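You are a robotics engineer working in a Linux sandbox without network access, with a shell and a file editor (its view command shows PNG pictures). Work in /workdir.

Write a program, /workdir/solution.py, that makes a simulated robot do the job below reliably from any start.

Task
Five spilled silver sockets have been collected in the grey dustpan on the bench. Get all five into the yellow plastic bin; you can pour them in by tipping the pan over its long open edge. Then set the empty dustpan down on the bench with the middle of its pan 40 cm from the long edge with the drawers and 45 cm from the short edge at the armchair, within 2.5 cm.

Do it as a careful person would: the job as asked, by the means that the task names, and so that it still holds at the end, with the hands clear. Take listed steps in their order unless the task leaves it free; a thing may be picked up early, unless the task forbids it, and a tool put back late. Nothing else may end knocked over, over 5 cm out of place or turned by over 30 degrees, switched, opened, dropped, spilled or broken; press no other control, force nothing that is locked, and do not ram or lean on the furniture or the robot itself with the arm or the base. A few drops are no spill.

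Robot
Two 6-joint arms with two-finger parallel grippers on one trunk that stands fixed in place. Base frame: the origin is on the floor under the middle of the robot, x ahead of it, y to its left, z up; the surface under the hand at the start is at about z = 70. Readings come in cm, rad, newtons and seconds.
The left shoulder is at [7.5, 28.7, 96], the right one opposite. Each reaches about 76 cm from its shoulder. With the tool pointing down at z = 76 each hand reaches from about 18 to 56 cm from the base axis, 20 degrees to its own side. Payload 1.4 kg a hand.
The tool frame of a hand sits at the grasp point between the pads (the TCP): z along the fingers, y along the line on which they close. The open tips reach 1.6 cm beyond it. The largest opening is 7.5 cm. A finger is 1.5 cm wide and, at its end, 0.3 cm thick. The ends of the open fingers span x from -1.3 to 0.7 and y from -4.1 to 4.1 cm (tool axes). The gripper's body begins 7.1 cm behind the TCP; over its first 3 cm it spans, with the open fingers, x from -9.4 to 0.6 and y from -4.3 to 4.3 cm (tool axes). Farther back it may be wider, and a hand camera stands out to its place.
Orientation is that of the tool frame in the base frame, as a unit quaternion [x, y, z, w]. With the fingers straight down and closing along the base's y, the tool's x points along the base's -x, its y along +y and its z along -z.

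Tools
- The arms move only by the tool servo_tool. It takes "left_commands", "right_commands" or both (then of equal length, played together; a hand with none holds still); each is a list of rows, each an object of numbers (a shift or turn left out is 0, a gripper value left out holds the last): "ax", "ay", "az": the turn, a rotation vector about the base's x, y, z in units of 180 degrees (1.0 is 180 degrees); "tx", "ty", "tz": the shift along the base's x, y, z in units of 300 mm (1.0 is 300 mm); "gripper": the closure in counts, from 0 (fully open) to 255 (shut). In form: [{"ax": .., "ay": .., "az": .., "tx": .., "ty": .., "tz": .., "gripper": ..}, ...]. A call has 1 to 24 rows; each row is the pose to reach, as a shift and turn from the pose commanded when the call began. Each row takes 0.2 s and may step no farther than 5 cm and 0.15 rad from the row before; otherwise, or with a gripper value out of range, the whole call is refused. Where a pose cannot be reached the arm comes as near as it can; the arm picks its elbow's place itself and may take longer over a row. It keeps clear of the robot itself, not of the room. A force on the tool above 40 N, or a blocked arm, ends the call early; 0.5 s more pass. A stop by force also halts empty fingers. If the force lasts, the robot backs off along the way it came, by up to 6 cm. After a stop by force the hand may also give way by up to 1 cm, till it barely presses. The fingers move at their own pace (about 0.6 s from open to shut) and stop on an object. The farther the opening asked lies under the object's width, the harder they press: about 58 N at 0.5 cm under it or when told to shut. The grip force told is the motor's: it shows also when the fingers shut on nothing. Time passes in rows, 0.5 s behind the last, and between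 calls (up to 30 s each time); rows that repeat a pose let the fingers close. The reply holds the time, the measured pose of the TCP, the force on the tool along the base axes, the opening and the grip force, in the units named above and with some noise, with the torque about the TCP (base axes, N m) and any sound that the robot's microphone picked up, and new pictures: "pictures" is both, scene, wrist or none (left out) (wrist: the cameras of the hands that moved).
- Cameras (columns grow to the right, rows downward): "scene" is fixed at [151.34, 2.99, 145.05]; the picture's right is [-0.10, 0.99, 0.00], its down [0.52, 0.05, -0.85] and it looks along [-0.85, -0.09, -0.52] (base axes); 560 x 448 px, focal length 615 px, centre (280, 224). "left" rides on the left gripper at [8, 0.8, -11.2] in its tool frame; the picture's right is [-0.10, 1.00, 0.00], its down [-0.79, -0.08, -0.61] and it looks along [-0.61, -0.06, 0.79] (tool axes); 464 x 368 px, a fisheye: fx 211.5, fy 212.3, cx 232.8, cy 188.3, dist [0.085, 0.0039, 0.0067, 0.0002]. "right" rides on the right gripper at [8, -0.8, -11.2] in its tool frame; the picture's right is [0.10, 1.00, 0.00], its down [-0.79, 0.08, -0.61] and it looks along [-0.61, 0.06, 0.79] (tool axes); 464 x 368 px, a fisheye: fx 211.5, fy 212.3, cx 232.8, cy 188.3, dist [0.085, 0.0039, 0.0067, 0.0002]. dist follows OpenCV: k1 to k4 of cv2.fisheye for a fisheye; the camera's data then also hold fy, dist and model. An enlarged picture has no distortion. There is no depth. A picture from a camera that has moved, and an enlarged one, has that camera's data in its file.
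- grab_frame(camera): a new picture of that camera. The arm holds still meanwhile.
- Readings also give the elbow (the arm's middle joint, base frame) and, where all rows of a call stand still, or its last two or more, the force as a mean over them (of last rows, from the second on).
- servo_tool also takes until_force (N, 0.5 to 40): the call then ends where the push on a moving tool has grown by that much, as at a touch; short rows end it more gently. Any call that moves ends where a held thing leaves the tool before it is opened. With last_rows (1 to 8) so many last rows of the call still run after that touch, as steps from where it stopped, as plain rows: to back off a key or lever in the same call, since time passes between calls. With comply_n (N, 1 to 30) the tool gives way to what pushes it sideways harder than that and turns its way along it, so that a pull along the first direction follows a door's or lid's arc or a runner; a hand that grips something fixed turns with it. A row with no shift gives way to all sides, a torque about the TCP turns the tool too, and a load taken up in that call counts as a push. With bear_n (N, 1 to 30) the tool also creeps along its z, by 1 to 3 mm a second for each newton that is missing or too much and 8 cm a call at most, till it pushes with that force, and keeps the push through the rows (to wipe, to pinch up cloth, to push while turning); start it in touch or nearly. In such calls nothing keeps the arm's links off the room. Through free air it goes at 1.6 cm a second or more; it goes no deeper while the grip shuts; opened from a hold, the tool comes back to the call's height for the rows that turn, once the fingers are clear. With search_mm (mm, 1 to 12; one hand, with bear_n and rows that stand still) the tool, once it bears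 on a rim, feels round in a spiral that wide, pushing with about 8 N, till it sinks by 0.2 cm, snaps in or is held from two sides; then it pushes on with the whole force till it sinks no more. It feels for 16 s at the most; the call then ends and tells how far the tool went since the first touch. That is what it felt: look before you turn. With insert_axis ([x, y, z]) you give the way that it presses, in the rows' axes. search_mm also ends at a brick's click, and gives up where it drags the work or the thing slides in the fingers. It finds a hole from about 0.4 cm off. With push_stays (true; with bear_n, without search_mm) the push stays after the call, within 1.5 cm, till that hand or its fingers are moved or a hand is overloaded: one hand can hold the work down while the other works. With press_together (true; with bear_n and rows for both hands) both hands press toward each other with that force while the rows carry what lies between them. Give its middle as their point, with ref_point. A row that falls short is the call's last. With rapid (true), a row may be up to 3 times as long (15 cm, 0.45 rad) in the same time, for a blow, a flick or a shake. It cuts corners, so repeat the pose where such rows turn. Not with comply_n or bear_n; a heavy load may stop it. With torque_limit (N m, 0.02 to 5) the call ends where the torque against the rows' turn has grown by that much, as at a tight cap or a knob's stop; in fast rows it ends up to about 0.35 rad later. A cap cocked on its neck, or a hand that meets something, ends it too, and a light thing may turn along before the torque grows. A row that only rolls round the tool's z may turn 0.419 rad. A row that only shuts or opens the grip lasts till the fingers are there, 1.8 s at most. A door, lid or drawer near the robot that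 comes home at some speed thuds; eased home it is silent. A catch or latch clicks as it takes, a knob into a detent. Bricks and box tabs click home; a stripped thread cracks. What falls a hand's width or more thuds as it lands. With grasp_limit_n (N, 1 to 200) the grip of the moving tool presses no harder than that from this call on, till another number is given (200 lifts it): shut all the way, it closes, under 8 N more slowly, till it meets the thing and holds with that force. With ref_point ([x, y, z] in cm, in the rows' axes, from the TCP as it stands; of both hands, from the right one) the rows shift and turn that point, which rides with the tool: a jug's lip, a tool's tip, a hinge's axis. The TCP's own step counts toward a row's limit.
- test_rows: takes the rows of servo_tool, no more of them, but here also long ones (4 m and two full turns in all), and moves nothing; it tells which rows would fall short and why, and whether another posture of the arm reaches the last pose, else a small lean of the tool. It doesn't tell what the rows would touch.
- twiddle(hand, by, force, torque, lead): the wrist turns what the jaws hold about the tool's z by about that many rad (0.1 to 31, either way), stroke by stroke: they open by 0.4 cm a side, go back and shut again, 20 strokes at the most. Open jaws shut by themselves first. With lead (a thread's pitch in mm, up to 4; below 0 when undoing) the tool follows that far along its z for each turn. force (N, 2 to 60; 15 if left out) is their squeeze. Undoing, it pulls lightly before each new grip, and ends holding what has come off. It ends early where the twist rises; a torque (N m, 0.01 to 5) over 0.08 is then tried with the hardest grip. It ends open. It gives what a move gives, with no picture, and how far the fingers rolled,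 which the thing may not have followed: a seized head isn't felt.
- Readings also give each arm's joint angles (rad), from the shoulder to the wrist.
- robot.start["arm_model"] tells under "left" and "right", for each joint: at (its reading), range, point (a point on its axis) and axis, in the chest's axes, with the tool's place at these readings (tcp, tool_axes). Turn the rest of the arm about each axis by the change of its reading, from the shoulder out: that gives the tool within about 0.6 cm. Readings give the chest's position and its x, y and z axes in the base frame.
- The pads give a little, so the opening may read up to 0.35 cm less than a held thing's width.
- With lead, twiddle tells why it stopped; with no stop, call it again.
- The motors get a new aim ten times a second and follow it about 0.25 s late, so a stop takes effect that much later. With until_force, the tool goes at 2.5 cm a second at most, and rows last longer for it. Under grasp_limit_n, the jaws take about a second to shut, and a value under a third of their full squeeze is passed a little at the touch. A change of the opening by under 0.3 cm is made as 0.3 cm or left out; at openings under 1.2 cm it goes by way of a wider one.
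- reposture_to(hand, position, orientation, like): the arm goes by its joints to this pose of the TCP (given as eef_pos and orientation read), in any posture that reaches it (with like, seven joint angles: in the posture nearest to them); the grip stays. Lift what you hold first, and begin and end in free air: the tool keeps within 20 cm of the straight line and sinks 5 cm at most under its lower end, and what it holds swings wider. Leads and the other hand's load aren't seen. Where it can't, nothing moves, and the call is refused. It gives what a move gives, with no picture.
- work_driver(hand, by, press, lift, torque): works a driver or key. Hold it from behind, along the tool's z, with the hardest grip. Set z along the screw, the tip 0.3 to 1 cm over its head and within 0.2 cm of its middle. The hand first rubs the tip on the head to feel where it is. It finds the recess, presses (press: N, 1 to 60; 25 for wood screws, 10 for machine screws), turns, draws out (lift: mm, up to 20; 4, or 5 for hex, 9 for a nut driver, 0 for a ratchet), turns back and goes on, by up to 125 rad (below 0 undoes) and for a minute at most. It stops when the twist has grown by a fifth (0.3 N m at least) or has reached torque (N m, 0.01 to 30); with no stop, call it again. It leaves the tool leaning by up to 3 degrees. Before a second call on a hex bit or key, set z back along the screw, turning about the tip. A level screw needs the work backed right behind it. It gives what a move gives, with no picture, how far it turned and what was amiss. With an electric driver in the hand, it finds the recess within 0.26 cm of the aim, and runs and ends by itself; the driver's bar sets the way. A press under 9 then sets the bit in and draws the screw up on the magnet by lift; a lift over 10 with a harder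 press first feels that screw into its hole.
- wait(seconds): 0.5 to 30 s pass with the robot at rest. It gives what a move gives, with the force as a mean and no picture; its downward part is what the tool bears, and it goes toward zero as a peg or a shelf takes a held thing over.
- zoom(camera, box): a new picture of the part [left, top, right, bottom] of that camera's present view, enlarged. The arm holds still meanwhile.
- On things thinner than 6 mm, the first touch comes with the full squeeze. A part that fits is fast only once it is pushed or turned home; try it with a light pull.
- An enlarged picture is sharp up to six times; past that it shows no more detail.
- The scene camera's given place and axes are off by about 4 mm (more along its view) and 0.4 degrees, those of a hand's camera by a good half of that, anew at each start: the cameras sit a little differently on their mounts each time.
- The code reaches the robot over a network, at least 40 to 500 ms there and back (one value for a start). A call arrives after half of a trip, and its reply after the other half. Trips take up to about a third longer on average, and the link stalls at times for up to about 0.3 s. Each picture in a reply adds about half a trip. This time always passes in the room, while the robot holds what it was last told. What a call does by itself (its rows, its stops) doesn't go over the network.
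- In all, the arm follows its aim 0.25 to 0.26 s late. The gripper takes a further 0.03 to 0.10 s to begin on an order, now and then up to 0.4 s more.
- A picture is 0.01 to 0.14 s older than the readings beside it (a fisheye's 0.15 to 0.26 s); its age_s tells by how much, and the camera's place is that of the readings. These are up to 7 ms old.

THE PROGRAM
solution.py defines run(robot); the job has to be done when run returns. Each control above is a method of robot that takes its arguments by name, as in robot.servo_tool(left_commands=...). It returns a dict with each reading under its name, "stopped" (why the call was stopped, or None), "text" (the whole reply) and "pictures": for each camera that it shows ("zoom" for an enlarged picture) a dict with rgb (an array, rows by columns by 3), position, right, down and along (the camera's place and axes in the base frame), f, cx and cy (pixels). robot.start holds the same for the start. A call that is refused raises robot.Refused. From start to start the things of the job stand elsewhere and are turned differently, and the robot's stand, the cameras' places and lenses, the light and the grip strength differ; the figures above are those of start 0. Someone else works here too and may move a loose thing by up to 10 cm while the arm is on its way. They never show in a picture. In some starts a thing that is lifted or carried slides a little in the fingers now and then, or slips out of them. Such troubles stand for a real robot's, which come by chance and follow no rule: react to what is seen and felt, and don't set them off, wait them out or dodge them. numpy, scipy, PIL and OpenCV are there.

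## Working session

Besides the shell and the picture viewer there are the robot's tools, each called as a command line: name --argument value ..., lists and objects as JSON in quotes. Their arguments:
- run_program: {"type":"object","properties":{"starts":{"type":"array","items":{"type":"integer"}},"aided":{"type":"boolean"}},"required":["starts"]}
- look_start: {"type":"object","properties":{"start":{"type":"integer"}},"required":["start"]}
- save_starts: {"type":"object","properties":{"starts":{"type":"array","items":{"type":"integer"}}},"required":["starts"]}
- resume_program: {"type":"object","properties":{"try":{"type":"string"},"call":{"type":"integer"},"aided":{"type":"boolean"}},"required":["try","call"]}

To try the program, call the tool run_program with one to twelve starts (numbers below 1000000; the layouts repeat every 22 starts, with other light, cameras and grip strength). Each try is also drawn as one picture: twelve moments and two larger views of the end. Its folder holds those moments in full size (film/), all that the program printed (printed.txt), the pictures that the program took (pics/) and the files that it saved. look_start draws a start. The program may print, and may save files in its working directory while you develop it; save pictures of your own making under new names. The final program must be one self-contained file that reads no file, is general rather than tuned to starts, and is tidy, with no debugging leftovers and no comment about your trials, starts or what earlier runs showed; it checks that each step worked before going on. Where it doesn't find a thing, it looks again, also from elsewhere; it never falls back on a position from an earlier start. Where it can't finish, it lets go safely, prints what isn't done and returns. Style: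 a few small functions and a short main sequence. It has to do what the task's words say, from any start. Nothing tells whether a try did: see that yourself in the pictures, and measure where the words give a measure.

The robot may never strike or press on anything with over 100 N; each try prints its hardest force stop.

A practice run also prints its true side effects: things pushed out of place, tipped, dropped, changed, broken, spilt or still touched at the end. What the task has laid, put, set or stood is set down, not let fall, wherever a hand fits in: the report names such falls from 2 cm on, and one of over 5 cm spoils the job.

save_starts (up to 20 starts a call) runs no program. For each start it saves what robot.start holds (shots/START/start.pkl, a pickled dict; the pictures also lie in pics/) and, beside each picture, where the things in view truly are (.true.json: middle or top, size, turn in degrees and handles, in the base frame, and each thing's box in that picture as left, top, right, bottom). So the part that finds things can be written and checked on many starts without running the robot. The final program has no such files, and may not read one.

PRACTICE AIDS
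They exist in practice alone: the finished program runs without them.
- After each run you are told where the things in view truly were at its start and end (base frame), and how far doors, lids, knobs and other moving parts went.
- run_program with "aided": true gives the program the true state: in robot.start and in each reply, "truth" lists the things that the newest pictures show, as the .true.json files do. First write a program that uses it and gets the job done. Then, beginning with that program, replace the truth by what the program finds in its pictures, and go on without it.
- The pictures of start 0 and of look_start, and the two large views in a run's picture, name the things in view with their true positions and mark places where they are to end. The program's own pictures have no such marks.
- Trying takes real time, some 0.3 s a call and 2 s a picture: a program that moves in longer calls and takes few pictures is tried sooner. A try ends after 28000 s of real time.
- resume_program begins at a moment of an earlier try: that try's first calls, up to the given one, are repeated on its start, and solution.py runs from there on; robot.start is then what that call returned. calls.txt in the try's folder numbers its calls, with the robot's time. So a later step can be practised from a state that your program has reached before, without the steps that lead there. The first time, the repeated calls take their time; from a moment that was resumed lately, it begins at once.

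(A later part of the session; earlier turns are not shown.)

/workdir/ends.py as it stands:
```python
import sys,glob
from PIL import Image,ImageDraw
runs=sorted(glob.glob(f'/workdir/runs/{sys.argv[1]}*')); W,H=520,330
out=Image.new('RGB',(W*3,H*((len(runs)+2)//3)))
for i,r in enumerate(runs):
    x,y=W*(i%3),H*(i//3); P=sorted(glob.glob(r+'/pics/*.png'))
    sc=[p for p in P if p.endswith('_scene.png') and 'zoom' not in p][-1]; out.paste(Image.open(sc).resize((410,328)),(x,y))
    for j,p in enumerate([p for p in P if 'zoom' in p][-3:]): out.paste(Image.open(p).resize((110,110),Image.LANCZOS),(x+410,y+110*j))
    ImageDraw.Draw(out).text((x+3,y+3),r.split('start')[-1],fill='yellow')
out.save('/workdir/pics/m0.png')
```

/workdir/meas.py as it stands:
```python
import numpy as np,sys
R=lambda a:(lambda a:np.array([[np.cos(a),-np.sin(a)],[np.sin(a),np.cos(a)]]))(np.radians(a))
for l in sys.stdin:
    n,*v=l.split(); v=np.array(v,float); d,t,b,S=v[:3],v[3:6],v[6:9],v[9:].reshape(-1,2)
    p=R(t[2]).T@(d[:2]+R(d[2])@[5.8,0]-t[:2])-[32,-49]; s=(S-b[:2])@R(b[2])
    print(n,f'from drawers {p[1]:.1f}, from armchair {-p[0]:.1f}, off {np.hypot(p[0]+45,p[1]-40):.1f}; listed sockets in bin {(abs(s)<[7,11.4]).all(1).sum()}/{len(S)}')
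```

run_program --starts '[44000,45101,46202,47303,48404,49505,50606,51707,52808,53909,55010]'

```text
start 44000: the program ran to its end; ended at 106 s after 77 calls; force stops 0; side effects: none; picture: runs/032_start44000/film.png
truly, at the start (base frame, cm): 19 mm socket middle [39.6, 7.1, 71.8], turned -45.0 degrees; parts bin middle [61.7, -24.2, 76.2], turned 4.0 degrees; 17 mm socket middle [45.2, 7.1, 71.8], turned -45.0 degrees; 13 mm socket middle [39.6, 12.7, 71.7], turned -45.0 degrees; 10 mm socket middle [39.6, 1.4, 71.8], turned -45.0 degrees; 8 mm socket middle [33.9, 7.1, 71.7], turned -45.0 degrees; dustpan middle [36.9, 9.7, 73.2], turned -45.0 degrees; repair bench top top [79.2, 11.3, 70.0], turned -45.0 degrees; lever paddle middle [18.5, 32.6, 70.7], turned -45.0 degrees; worn castor middle [54.1, 36.6, 122.9], turned -45.0 degrees; worn castor wheel middle [54.3, 36.4, 124.5], turned to -0.0 degrees (shut 0.0, open 360.0); steel parts dish middle [3.5, 31.8, 72.1], turned -45.0 degrees; tool drawer middle [17.9, 26.9, 59.1], slid to 0.0 (shut 0.0, open 33.0)
truly, at the end (base frame, cm): 19 mm socket middle [65.7, -33.6, 71.5], turned -169.0 degrees; parts bin middle [61.8, -24.2, 76.2], turned 4.0 degrees; 17 mm socket middle [62.9, -31.9, 71.5], turned 174.0 degrees; dustpan middle [58.7, 16.7, 73.2], turned -25.0 degrees; repair bench top top [79.2, 11.3, 70.0], turned -45.0 degrees; worn castor middle [54.1, 36.6, 122.9], turned -45.0 degrees; worn castor wheel middle [54.3, 36.4, 124.5], turned to -0.0 degrees (shut 0.0, open 360.0); lever paddle middle [18.5, 32.6, 70.7], turned -45.0 degrees; steel parts dish middle [3.5, 31.8, 72.1], turned -45.0 degrees
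truly, parts that move: worn castor wheel turns from 0 (shut) to 360 (open) degrees: -0 at the start, -0 to -0 on the way, -0 at the end; tool drawer slides from 0 (shut) to 330 (open) mm: 0 at the start, 0 to 0 on the way, 0 at the end; parts drawer slides from 0 (shut) to 330 (open) mm: 0 at the start, 0 to 0 on the way, 0 at the end; third castor wheel turns from 0 (shut) to 360 (open) degrees: -0 at the start, -0 to -0 on the way, -0 at the end; spray bottle trigger turns from 0 (shut) to 20 (open) degrees: -0 at the start, -0 to -0 on the way, -0 at the end
The dustpan is emptied over the bin.
The dustpan is at the asked place.

start 45101: the program ran to its end; ended at 104 s after 73 calls; force stops 0; side effects: none; picture: runs/032_start45101/film.png
truly, at the start (base frame, cm): 19 mm socket middle [39.6, 7.1, 71.8], turned -45.0 degrees; parts bin middle [62.0, -23.3, 76.2], turned -124.0 degrees; 17 mm socket middle [45.2, 7.1, 71.8], turned -45.0 degrees; 13 mm socket middle [39.6, 12.7, 71.7], turned -45.0 degrees; 10 mm socket middle [39.6, 1.4, 71.8], turned -45.0 degrees; 8 mm socket middle [33.9, 7.1, 71.7], turned -45.0 degrees; dustpan middle [36.9, 9.7, 73.2], turned -45.0 degrees; repair bench top top [79.2, 11.3, 70.0], turned -45.0 degrees; lever paddle middle [18.5, 32.6, 70.7], turned -45.0 degrees
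truly, at the end (base frame, cm): parts bin middle [62.1, -23.3, 76.2], turned -124.0 degrees; 17 mm socket middle [71.8, -25.3, 71.4], turned -174.0 degrees; 13 mm socket middle [65.0, -26.1, 71.2], turned 25.0 degrees; 10 mm socket middle [68.5, -26.4, 71.2], turned 107.0 degrees; 8 mm socket middle [68.0, -28.5, 71.2], turned -76.0 degrees; dustpan middle [59.7, 17.4, 73.2], turned -36.0 degrees; repair bench top top [79.2, 11.3, 70.0], turned -45.0 degrees; worn castor middle [54.1, 36.6, 122.9], turned -45.0 degrees; worn castor wheel middle [54.3, 36.4, 124.5], turned to -0.0 degrees (shut 0.0, open 360.0); lever paddle middle [18.5, 32.6, 70.7], turned -45.0 degrees
truly, parts that move: worn castor wheel turns from 0 (shut) to 360 (open) degrees: -0 at the start, -0 to -0 on the way, -0 at the end; tool drawer slides from 0 (shut) to 330 (open) mm: 0 at the start, 0 to 0 on the way, 0 at the end; parts drawer slides from 0 (shut) to 330 (open) mm: 0 at the start, 0 to 0 on the way, 0 at the end; third castor wheel turns from 0 (shut) to 360 (open) degrees: -0 at the start, -0 to -0 on the way, -0 at the end; spray bottle trigger turns from 0 (shut) to 20 (open) degrees: -0 at the start, -0 to -0 on the way, -0 at the end
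The dustpan is emptied over the bin.
The dustpan is at the asked place.

start 46202: the program ran to its end; ended at 117 s after 73 calls; force stops 0; side effects: none; picture: runs/032_start46202/film.png
truly, at the start (base frame, cm): 19 mm socket middle [39.6, 7.1, 71.8], turned -45.0 degrees; parts bin middle [59.1, -19.1, 76.2], turned -27.0 degrees; 17 mm socket middle [45.2, 7.1, 71.8], turned -45.0 degrees; 13 mm socket middle [39.6, 12.8, 71.7], turned -45.0 degrees; 10 mm socket middle [39.6, 1.4, 71.8], turned -45.0 degrees; 8 mm socket middle [33.9, 7.1, 71.7], turned -45.0 degrees; dustpan middle [36.9, 9.8, 73.2], turned -45.0 degrees; repair bench top top [79.2, 11.3, 70.0], turned -45.0 degrees; lever paddle middle [18.5, 32.6, 70.7], turned -45.0 degrees
truly, at the end (base frame, cm): 19 mm socket middle [55.8, -27.8, 71.5], turned 177.0 degrees; parts bin middle [59.2, -19.3, 76.2], turned -27.0 degrees; 17 mm socket middle [53.4, -17.9, 71.4], turned -18.0 degrees; 13 mm socket middle [55.2, -20.3, 71.2], turned -10.0 degrees; 10 mm socket middle [63.5, -23.7, 71.8], turned -126.0 degrees; dustpan middle [58.3, 18.4, 73.2], turned -36.0 degrees; repair bench top top [79.2, 11.3, 70.0], turned -45.0 degrees; worn castor middle [54.1, 36.6, 122.9], turned -45.0 degrees; worn castor wheel middle [54.3, 36.4, 124.5], turned to -0.0 degrees (shut 0.0, open 360.0); lever paddle middle [18.5, 32.6, 70.7], turned -45.0 degrees
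truly, parts that move: worn castor wheel turns from 0 (shut) to 360 (open) degrees: -0 at the start, -0 to -0 on the way, -0 at the end; tool drawer slides from 0 (shut) to 330 (open) mm: 0 at the start, 0 to 0 on the way, 0 at the end; parts drawer slides from 0 (shut) to 330 (open) mm: 0 at the start, 0 to 0 on the way, 0 at the end; third castor wheel turns from 0 (shut) to 360 (open) degrees: -0 at the start, -0 to -0 on the way, -0 at the end
The dustpan is emptied over the bin.
The dustpan is at the asked place.

start 47303: the program ran to its end; ended at 168 s after 125 calls; force stops 0; side effects: none; picture: runs/032_start47303/film.png
truly, at the start (base frame, cm): 19 mm socket middle [43.1, 3.5, 71.8], turned -45.0 degrees; parts bin middle [58.1, -20.4, 76.2], turned 142.0 degrees; 17 mm socket middle [48.8, 3.5, 71.8], turned -45.0 degrees; 13 mm socket middle [43.1, 9.2, 71.7], turned -45.0 degrees; 10 mm socket middle [43.1, -2.1, 71.8], turned -45.0 degrees; 8 mm socket middle [37.5, 3.5, 71.7], turned -45.0 degrees; dustpan middle [40.5, 6.2, 73.2], turned -45.0 degrees; repair bench top top [82.7, 7.8, 70.0], turned -45.0 degrees; lever paddle middle [22.0, 29.1, 70.7], turned -45.0 degrees; worn castor middle [57.6, 33.1, 122.9], turned -45.0 degrees; worn castor wheel middle [57.9, 32.8, 124.5], turned to -0.0 degrees (shut 0.0, open 360.0); steel parts dish middle [7.1, 28.3, 72.1], turned -45.0 degrees; tool drawer middle [21.4, 23.4, 59.1], slid to 0.0 (shut 0.0, open 33.0)
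truly, at the end (base frame, cm): parts bin middle [58.1, -20.5, 76.2], turned 142.0 degrees; 8 mm socket middle [65.1, -21.1, 71.2], turned -48.0 degrees; dustpan middle [61.8, 14.4, 73.2], turned -31.0 degrees; repair bench top top [82.7, 7.8, 70.0], turned -45.0 degrees; third castor wheel middle [28.7, 48.0, 124.5], turned to -0.0 degrees (shut 0.0, open 360.0); lever paddle middle [22.0, 29.1, 70.7], turned -45.0 degrees; worn castor middle [57.6, 33.1, 122.9], turned -45.0 degrees; worn castor wheel middle [57.9, 32.8, 124.5], turned to -0.0 degrees (shut 0.0, open 360.0); steel parts dish middle [7.1, 28.3, 72.1], turned -45.0 degrees; sponge middle [10.6, 46.0, 71.6]
truly, parts that move: worn castor wheel turns from 0 (shut) to 360 (open) degrees: -0 at the start, -0 to -0 on the way, -0 at the end; tool drawer slides from 0 (shut) to 330 (open) mm: 0 at the start, 0 to 0 on the way, 0 at the end; third castor wheel turns from 0 (shut) to 360 (open) degrees: -0 at the start, -0 to -0 on the way, -0 at the end; parts drawer slides from 0 (shut) to 330 (open) mm: 0 at the start, 0 to 0 on the way, 0 at the end; gas lift socket turns from 0 (shut) to 12 (open) degrees: -0 at the start, -0 to -0 on the way, -0 at the end; raised staple slides from 0 (shut) to 4 (open) mm: 0 at the start, 0 to 0 on the way, 0 at the end; spare castor wheel turns from 0 (shut) to 360 (open) degrees: -0 at the start, -0 to -0 on the way, -0 at the end
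Trouble: the dustpan or the bin is no longer seen where it was
The dustpan is emptied over the bin.
The dustpan is at the asked place.

start 48404: the program ran to its end; ended at 168 s after 111 calls; force stops 0; side effects: none; picture: runs/032_start48404/film.png
truly, at the start (base frame, cm): 19 mm socket middle [43.1, 3.6, 71.8], turned -45.0 degrees; parts bin middle [61.2, -22.6, 76.2], turned -69.0 degrees; 17 mm socket middle [48.8, 3.6, 71.8], turned -45.0 degrees; 13 mm socket middle [43.1, 9.2, 71.7], turned -45.0 degrees; 10 mm socket middle [43.1, -2.1, 71.8], turned -45.0 degrees; 8 mm socket middle [37.5, 3.6, 71.7], turned -45.0 degrees; dustpan middle [40.5, 6.2, 73.2], turned -45.0 degrees; repair bench top top [82.7, 7.8, 70.0], turned -45.0 degrees; lever paddle middle [22.0, 29.1, 70.7], turned -45.0 degrees; worn castor middle [57.6, 33.1, 122.9], turned -45.0 degrees; worn castor wheel middle [57.9, 32.9, 124.5], turned to -0.0 degrees (shut 0.0, open 360.0); castor middle [28.4, 48.3, 122.9], turned -45.0 degrees; third castor wheel middle [28.7, 48.0, 124.5], turned to -0.0 degrees (shut 0.0, open 360.0); steel parts dish middle [7.1, 28.3, 72.1], turned -45.0 degrees; tool drawer middle [21.4, 23.4, 59.1], slid to 0.0 (shut 0.0, open 33.0)
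truly, at the end (base frame, cm): 19 mm socket middle [59.1, -27.9, 71.8], turned -41.0 degrees; parts bin middle [61.3, -22.7, 76.2], turned -69.0 degrees; 17 mm socket middle [72.1, -24.4, 71.4], turned 84.0 degrees; 10 mm socket middle [69.8, -18.9, 71.2], turned 93.0 degrees; 8 mm socket middle [64.9, -26.7, 71.2], turned 128.0 degrees; dustpan middle [63.6, 14.5, 73.2], turned -45.0 degrees; repair bench top top [82.7, 7.8, 70.0], turned -45.0 degrees; castor middle [28.4, 48.3, 122.9], turned -45.0 degrees; third castor wheel middle [28.7, 48.0, 124.5], turned to -0.0 degrees (shut 0.0, open 360.0); lever paddle middle [22.0, 29.1, 70.7], turned -45.0 degrees; worn castor middle [57.6, 33.1, 122.9], turned -45.0 degrees; worn castor wheel middle [57.9, 32.9, 124.5], turned to -0.0 degrees (shut 0.0, open 360.0); steel parts dish middle [7.1, 28.3, 72.1], turned -45.0 degrees; sponge middle [10.6, 46.0, 71.6]
truly, parts that move: worn castor wheel turns from 0 (shut) to 360 (open) degrees: -0 at the start, -0 to -0 on the way, -0 at the end; third castor wheel turns from 0 (shut) to 360 (open) degrees: -0 at the start, -0 to -0 on the way, -0 at the end; tool drawer slides from 0 (shut) to 330 (open) mm: 0 at the start, 0 to 0 on the way, 0 at the end; parts drawer slides from 0 (shut) to 330 (open) mm: 0 at the start, 0 to 0 on the way, 0 at the end; spray bottle trigger turns from 0 (shut) to 20 (open) degrees: -0 at the start, -0 to -0 on the way, -0 at the end; spare castor wheel turns from 0 (shut) to 360 (open) degrees: -0 at the start, -0 to -0 on the way, -0 at the end
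The dustpan is emptied over the bin.
The dustpan is at the asked place.

start 49505: the program ran to its end; ended at 154 s after 108 calls; force stops 0; side effects: none; picture: runs/032_start49505/film.png
truly, at the start (base frame, cm): 19 mm socket middle [43.1, 3.6, 71.8], turned -45.0 degrees; parts bin middle [65.3, -24.4, 76.2], turned -122.0 degrees; 17 mm socket middle [48.8, 3.6, 71.8], turned -45.0 degrees; 13 mm socket middle [43.1, 9.2, 71.7], turned -45.0 degrees; 10 mm socket middle [43.1, -2.1, 71.8], turned -45.0 degrees; 8 mm socket middle [37.5, 3.6, 71.7], turned -45.0 degrees; dustpan middle [40.5, 6.2, 73.2], turned -45.0 degrees; repair bench top top [82.7, 7.8, 70.0], turned -45.0 degrees; lever paddle middle [22.0, 29.1, 70.7], turned -45.0 degrees; worn castor middle [57.6, 33.1, 122.9], turned -45.0 degrees; steel parts dish middle [7.1, 28.3, 72.1], turned -45.0 degrees; worn castor wheel middle [57.9, 32.9, 124.5], turned to -0.0 degrees (shut 0.0, open 360.0); tool drawer middle [21.4, 23.4, 59.1], slid to 0.0 (shut 0.0, open 33.0)
truly, at the end (base frame, cm): parts bin middle [65.3, -24.4, 76.2], turned -122.0 degrees; dustpan middle [62.3, 15.6, 73.2], turned -45.0 degrees; repair bench top top [82.7, 7.8, 70.0], turned -45.0 degrees; third castor wheel middle [28.7, 48.0, 124.5], turned to -0.0 degrees (shut 0.0, open 360.0); worn castor middle [57.6, 33.1, 122.9], turned -45.0 degrees; lever paddle middle [22.0, 29.1, 70.7], turned -45.0 degrees; worn castor wheel middle [57.9, 32.9, 124.5], turned to -0.0 degrees (shut 0.0, open 360.0); steel parts dish middle [7.1, 28.3, 72.1], turned -45.0 degrees
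truly, parts that move: worn castor wheel turns from 0 (shut) to 360 (open) degrees: -0 at the start, -0 to -0 on the way, -0 at the end; tool drawer slides from 0 (shut) to 330 (open) mm: 0 at the start, 0 to 0 on the way, 0 at the end; third castor wheel turns from 0 (shut) to 360 (open) degrees: -0 at the start, -0 to -0 on the way, -0 at the end; parts drawer slides from 0 (shut) to 330 (open) mm: 0 at the start, 0 to 0 on the way, 0 at the end; spray bottle trigger turns from 0 (shut) to 20 (open) degrees: -0 at the start, -0 to -0 on the way, -0 at the end
The dustpan is emptied over the bin.
The dustpan is at the asked place.

start 50606: the program ran to its end; ended at 110 s after 73 calls; force stops 0; side effects: none; picture: runs/032_start50606/film.png
truly, at the start (base frame, cm): 19 mm socket middle [39.6, 7.1, 71.8], turned -45.0 degrees; parts bin middle [59.8, -20.8, 76.2], turned -140.0 degrees; 17 mm socket middle [45.2, 7.1, 71.8], turned -45.0 degrees; 13 mm socket middle [39.6, 12.7, 71.7], turned -45.0 degrees; 10 mm socket middle [39.6, 1.4, 71.8], turned -45.0 degrees; 8 mm socket middle [33.9, 7.1, 71.7], turned -45.0 degrees; dustpan middle [36.9, 9.7, 73.2], turned -45.0 degrees; repair bench top top [79.2, 11.3, 70.0], turned -45.0 degrees; lever paddle middle [18.5, 32.6, 70.7], turned -45.0 degrees; worn castor middle [54.1, 36.6, 122.9], turned -45.0 degrees; worn castor wheel middle [54.3, 36.4, 124.5], turned to -0.0 degrees (shut 0.0, open 360.0); steel parts dish middle [3.5, 31.8, 72.1], turned -45.0 degrees; tool drawer middle [17.9, 26.9, 59.1], slid to 0.0 (shut 0.0, open 33.0)
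truly, at the end (base frame, cm): 19 mm socket middle [64.8, -25.8, 71.5], turned 121.0 degrees; parts bin middle [59.9, -20.9, 76.2], turned -140.0 degrees; 10 mm socket middle [57.5, -26.1, 71.3], turned -152.0 degrees; dustpan middle [59.0, 16.7, 73.2], turned -25.0 degrees; repair bench top top [79.2, 11.3, 70.0], turned -45.0 degrees; worn castor middle [54.1, 36.6, 122.9], turned -45.0 degrees; worn castor wheel middle [54.3, 36.4, 124.5], turned to -0.0 degrees (shut 0.0, open 360.0); lever paddle middle [18.5, 32.6, 70.7], turned -45.0 degrees; steel parts dish middle [3.5, 31.8, 72.1], turned -45.0 degrees
truly, parts that move: worn castor wheel turns from 0 (shut) to 360 (open) degrees: -0 at the start, -0 to -0 on the way, -0 at the end; tool drawer slides from 0 (shut) to 330 (open) mm: 0 at the start, 0 to 0 on the way, 0 at the end; parts drawer slides from 0 (shut) to 330 (open) mm: 0 at the start, 0 to 0 on the way, 0 at the end; third castor wheel turns from 0 (shut) to 360 (open) degrees: -0 at the start, -0 to -0 on the way, -0 at the end; spray bottle trigger turns from 0 (shut) to 20 (open) degrees: -0 at the start, -0 to -0 on the way, -0 at the end
The dustpan is emptied over the bin.
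The dustpan is at the asked place.

start 51707: the program ran to its end; ended at 129 s after 108 calls; force stops 0; side effects: none; picture: runs/032_start51707/film.png
truly, at the start (base frame, cm): 19 mm socket middle [43.1, 10.6, 71.8], turned -45.0 degrees; parts bin middle [61.9, -15.4, 76.2], turned -85.0 degrees; 17 mm socket middle [48.8, 10.6, 71.8], turned -45.0 degrees; 13 mm socket middle [43.1, 16.3, 71.7], turned -45.0 degrees; 10 mm socket middle [43.1, 5.0, 71.8], turned -45.0 degrees; 8 mm socket middle [37.5, 10.6, 71.7], turned -45.0 degrees; dustpan middle [40.5, 13.3, 73.2], turned -45.0 degrees; repair bench top top [82.7, 14.8, 70.0], turned -45.0 degrees; lever paddle middle [22.0, 36.2, 70.7], turned -45.0 degrees; steel parts dish middle [7.1, 35.4, 72.1], turned -45.0 degrees; worn castor middle [57.6, 40.2, 122.9], turned -45.0 degrees; worn castor wheel middle [57.9, 39.9, 124.5], turned to -0.0 degrees (shut 0.0, open 360.0); tool drawer middle [21.4, 30.5, 59.1], slid to 0.0 (shut 0.0, open 33.0)
truly, at the end (base frame, cm): parts bin middle [62.0, -15.5, 76.2], turned -85.0 degrees; 17 mm socket middle [72.3, -20.4, 71.8], turned 3.0 degrees; 13 mm socket middle [68.6, -12.0, 71.2], turned -28.0 degrees; 10 mm socket middle [68.0, -14.5, 71.2], turned 65.0 degrees; 8 mm socket middle [71.7, -16.8, 71.3], turned 19.0 degrees; dustpan middle [63.1, 21.1, 73.2], turned -40.0 degrees; repair bench top top [82.7, 14.8, 70.0], turned -45.0 degrees; lever paddle middle [22.0, 36.2, 70.7], turned -45.0 degrees; worn castor middle [57.6, 40.2, 122.9], turned -45.0 degrees; worn castor wheel middle [57.9, 39.9, 124.5], turned to -0.0 degrees (shut 0.0, open 360.0); steel parts dish middle [7.1, 35.4, 72.1], turned -45.0 degrees
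truly, parts that move: worn castor wheel turns from 0 (shut) to 360 (open) degrees: -0 at the start, -0 to -0 on the way, -0 at the end; tool drawer slides from 0 (shut) to 330 (open) mm: 0 at the start, 0 to 0 on the way, 0 at the end; parts drawer slides from 0 (shut) to 330 (open) mm: 0 at the start, 0 to 0 on the way, 0 at the end; third castor wheel turns from 0 (shut) to 360 (open) degrees: -0 at the start, -0 to -0 on the way, -0 at the end; spray bottle trigger turns from 0 (shut) to 20 (open) degrees: -0 at the start, -0 to -0 on the way, -0 at the end; spare castor wheel turns from 0 (shut) to 360 (open) degrees: -0 at the start, -0 to -0 on the way, -0 at the end
The dustpan is emptied over the bin.
The dustpan is at the asked place.

start 52808: the program ran to its end; ended at 168 s after 108 calls; force stops 0; side effects: none; picture: runs/032_start52808/film.png
truly, at the start (base frame, cm): 19 mm socket middle [43.1, 3.5, 71.8], turned -45.0 degrees; parts bin middle [59.3, -23.4, 76.2], turned -136.0 degrees; 17 mm socket middle [48.8, 3.5, 71.8], turned -45.0 degrees; 13 mm socket middle [43.1, 9.2, 71.7], turned -45.0 degrees; 10 mm socket middle [43.1, -2.1, 71.8], turned -45.0 degrees; 8 mm socket middle [37.5, 3.5, 71.7], turned -45.0 degrees; dustpan middle [40.5, 6.2, 73.2], turned -45.0 degrees; repair bench top top [82.7, 7.8, 70.0], turned -45.0 degrees; lever paddle middle [22.0, 29.1, 70.7], turned -45.0 degrees
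truly, at the end (base frame, cm): parts bin middle [59.3, -23.4, 76.2], turned -136.0 degrees; 17 mm socket middle [68.3, -26.9, 71.4], turned -127.0 degrees; 13 mm socket middle [57.3, -28.2, 71.2], turned -75.0 degrees; 10 mm socket middle [60.6, -19.3, 71.2], turned 52.0 degrees; 8 mm socket middle [66.6, -29.6, 71.8], turned 88.0 degrees; dustpan middle [63.6, 14.3, 73.2], turned -46.0 degrees; repair bench top top [82.7, 7.8, 70.0], turned -45.0 degrees; third castor wheel middle [28.7, 48.0, 124.5], turned to -0.0 degrees (shut 0.0, open 360.0); worn castor wheel middle [57.9, 32.8, 124.5], turned to -0.0 degrees (shut 0.0, open 360.0); lever paddle middle [22.0, 29.1, 70.7], turned -45.0 degrees
truly, parts that move: worn castor wheel turns from 0 (shut) to 360 (open) degrees: -0 at the start, -0 to -0 on the way, -0 at the end; third castor wheel turns from 0 (shut) to 360 (open) degrees: -0 at the start, -0 to -0 on the way, -0 at the end; tool drawer slides from 0 (shut) to 330 (open) mm: 0 at the start, 0 to 0 on the way, 0 at the end; parts drawer slides from 0 (shut) to 330 (open) mm: 0 at the start, 0 to 0 on the way, 0 at the end; spare castor wheel turns from 0 (shut) to 360 (open) degrees: -0 at the start, -0 to -0 on the way, -0 at the end
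The dustpan is emptied over the bin.
The dustpan is at the asked place.

start 53909: the program ran to its end; ended at 161 s after 108 calls; force stops 0; side effects: none; picture: runs/032_start53909/film.png
truly, at the start (base frame, cm): 19 mm socket middle [43.1, 3.5, 71.8], turned -45.0 degrees; parts bin middle [63.9, -29.3, 76.2], turned 127.0 degrees; 17 mm socket middle [48.8, 3.5, 71.8], turned -45.0 degrees; 13 mm socket middle [43.1, 9.2, 71.7], turned -45.0 degrees; 10 mm socket middle [43.1, -2.1, 71.8], turned -45.0 degrees; 8 mm socket middle [37.5, 3.5, 71.7], turned -45.0 degrees; dustpan middle [40.5, 6.2, 73.2], turned -45.0 degrees; repair bench top top [82.7, 7.8, 70.0], turned -45.0 degrees; lever paddle middle [22.0, 29.1, 70.7], turned -45.0 degrees; worn castor middle [57.6, 33.1, 122.9], turned -45.0 degrees; worn castor wheel middle [57.9, 32.8, 124.5], turned to -0.0 degrees (shut 0.0, open 360.0); steel parts dish middle [7.1, 28.3, 72.1], turned -45.0 degrees; tool drawer middle [21.4, 23.4, 59.1], slid to 0.0 (shut 0.0, open 33.0)
truly, at the end (base frame, cm): 19 mm socket middle [70.5, -25.9, 71.5], turned 19.0 degrees; parts bin middle [64.0, -29.5, 76.2], turned 127.0 degrees; 17 mm socket middle [59.6, -34.0, 71.4], turned 109.0 degrees; 13 mm socket middle [57.8, -37.5, 71.4], turned 69.0 degrees; 10 mm socket middle [63.7, -32.7, 71.2], turned 162.0 degrees; 8 mm socket middle [69.6, -31.7, 71.2], turned -46.0 degrees; dustpan middle [62.9, 14.9, 73.2], turned -40.0 degrees; repair bench top top [82.7, 7.8, 70.0], turned -45.0 degrees; third castor wheel middle [28.7, 48.0, 124.5], turned to -0.0 degrees (shut 0.0, open 360.0); lever paddle middle [22.0, 29.1, 70.7], turned -45.0 degrees; worn castor middle [57.6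, 33.1, 122.9], turned -45.0 degrees; worn castor wheel middle [57.9, 32.8, 124.5], turned to -0.0 degrees (shut 0.0, open 360.0); steel parts dish middle [7.1, 28.3, 72.1], turned -45.0 degrees; sponge middle [10.6, 46.0, 71.6]
truly, parts that move: worn castor wheel turns from 0 (shut) to 360 (open) degrees: -0 at the start, -0 to -0 on the way, -0 at the end; tool drawer slides from 0 (shut) to 330 (open) mm: 0 at the start, 0 to 0 on the way, 0 at the end; third castor wheel turns from 0 (shut) to 360 (open) degrees: -0 at the start, -0 to -0 on the way, -0 at the end; parts drawer slides from 0 (shut) to 330 (open) mm: 0 at the start, 0 to 0 on the way, 0 at the end; spare castor wheel turns from 0 (shut) to 360 (open) degrees: -0 at the start, -0 to -0 on the way, -0 at the end
The dustpan is emptied over the bin.
The dustpan is at the asked place.

start 55010: the program ran to its end; ended at 158 s after 108 calls; force stops 0; side effects: none; picture: runs/032_start55010/film.png
truly, at the start (base frame, cm): 19 mm socket middle [43.1, 3.6, 71.8], turned -45.0 degrees; parts bin middle [61.5, -24.4, 76.2], turned -142.0 degrees; 17 mm socket middle [48.8, 3.6, 71.8], turned -45.0 degrees; 13 mm socket middle [43.1, 9.2, 71.7], turned -45.0 degrees; 10 mm socket middle [43.1, -2.1, 71.8], turned -45.0 degrees; 8 mm socket middle [37.5, 3.6, 71.7], turned -45.0 degrees; dustpan middle [40.5, 6.2, 73.2], turned -45.0 degrees; repair bench top top [82.7, 7.8, 70.0], turned -45.0 degrees; lever paddle middle [22.0, 29.1, 70.7], turned -45.0 degrees; steel parts dish middle [7.1, 28.3, 72.1], turned -45.0 degrees; tool drawer middle [21.4, 23.4, 59.1], slid to 0.0 (shut 0.0, open 33.0)
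truly, at the end (base frame, cm): 19 mm socket middle [56.9, -21.5, 71.5], turned 104.0 degrees; parts bin middle [61.7, -24.5, 76.2], turned -141.0 degrees; 17 mm socket middle [60.7, -28.3, 71.4], turned -54.0 degrees; 13 mm socket middle [66.8, -28.0, 71.2], turned 33.0 degrees; dustpan middle [63.2, 14.2, 73.2], turned -39.0 degrees; repair bench top top [82.7, 7.8, 70.0], turned -45.0 degrees; third castor wheel middle [28.7, 48.0, 124.5], turned to -0.0 degrees (shut 0.0, open 360.0); lever paddle middle [22.0, 29.1, 70.7], turned -45.0 degrees; worn castor middle [57.6, 33.1, 122.9], turned -45.0 degrees; worn castor wheel middle [57.9, 32.9, 124.5], turned to -0.0 degrees (shut 0.0, open 360.0); steel parts dish middle [7.1, 28.3, 72.1], turned -45.0 degrees; sponge middle [10.6, 46.0, 71.6]
truly, parts that move: tool drawer slides from 0 (shut) to 330 (open) mm: 0 at the start, 0 to 0 on the way, 0 at the end; worn castor wheel turns from 0 (shut) to 360 (open) degrees: -0 at the start, -0 to -0 on the way, -0 at the end; third castor wheel turns from 0 (shut) to 360 (open) degrees: -0 at the start, -0 to -0 on the way, -0 at the end; parts drawer slides from 0 (shut) to 330 (open) mm: 0 at the start, 0 to 0 on the way, 0 at the end; spare castor wheel turns from 0 (shut) to 360 (open) degrees: -0 at the start, -0 to -0 on the way, -0 at the end
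The dustpan is emptied over the bin.
The dustpan is at the asked place.
```

```bash
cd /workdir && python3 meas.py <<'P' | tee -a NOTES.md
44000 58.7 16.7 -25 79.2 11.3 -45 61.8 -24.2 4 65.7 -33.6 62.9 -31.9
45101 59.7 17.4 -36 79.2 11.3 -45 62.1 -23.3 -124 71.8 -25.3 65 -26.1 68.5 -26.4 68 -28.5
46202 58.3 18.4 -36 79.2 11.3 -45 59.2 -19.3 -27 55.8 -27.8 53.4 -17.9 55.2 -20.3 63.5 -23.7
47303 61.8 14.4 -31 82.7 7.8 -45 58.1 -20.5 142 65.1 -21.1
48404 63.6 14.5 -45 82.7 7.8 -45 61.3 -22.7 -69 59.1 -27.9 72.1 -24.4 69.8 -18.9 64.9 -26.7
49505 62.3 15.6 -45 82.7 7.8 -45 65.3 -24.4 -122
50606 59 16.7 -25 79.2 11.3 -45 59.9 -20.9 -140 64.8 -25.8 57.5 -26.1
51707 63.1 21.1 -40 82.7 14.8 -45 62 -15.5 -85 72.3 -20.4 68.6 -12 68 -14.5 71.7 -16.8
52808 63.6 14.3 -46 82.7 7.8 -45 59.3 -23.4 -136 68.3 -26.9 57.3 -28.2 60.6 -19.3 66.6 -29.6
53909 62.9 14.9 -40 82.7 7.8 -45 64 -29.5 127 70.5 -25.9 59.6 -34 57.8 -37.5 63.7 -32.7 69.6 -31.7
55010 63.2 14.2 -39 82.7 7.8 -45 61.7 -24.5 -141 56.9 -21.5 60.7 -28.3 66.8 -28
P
python3 ends.py 032; cat src/exp_peek.txt
```

```text
44000 from drawers 40.3, from armchair 44.9, off 0.3; listed sockets in bin 2/2
45101 from drawers 40.4, from armchair 44.4, off 0.8; listed sockets in bin 4/4
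46202 from drawers 40.1, from armchair 46.1, off 1.1; listed sockets in bin 4/4
47303 from drawers 40.3, from armchair 45.8, off 0.9; listed sockets in bin 1/1
48404 from drawers 40.2, from armchair 44.4, off 0.6; listed sockets in bin 4/4
49505 from drawers 40.1, from armchair 46.1, off 1.1; listed sockets in bin 0/0
50606 from drawers 40.5, from armchair 44.7, off 0.6; listed sockets in bin 2/2
51707 from drawers 40.1, from armchair 44.5, off 0.5; listed sockets in bin 4/4
52808 from drawers 40.0, from armchair 44.3, off 0.7; listed sockets in bin 4/4
53909 from drawers 40.5, from armchair 45.2, off 0.6; listed sockets in bin 5/5
55010 from drawers 40.3, from armchair 44.5, off 0.6; listed sockets in bin 3/3
_job=run
def main(robot):
    _job(robot)
    robot.start=robot.wait(seconds=.5); arms=Arms(robot); b=robot.T['parts bin']['centre']
    yaw=np.degrees(np.arctan2(b[1]+30,b[0]-6)); t=pose([b[0],b[1],104],'ZY',[yaw,165])@pose([3,0,0])
    arms.park('right',nearest_joints('right',t)); robot.tag='peek'; robot.grab_frame(camera='right')
```

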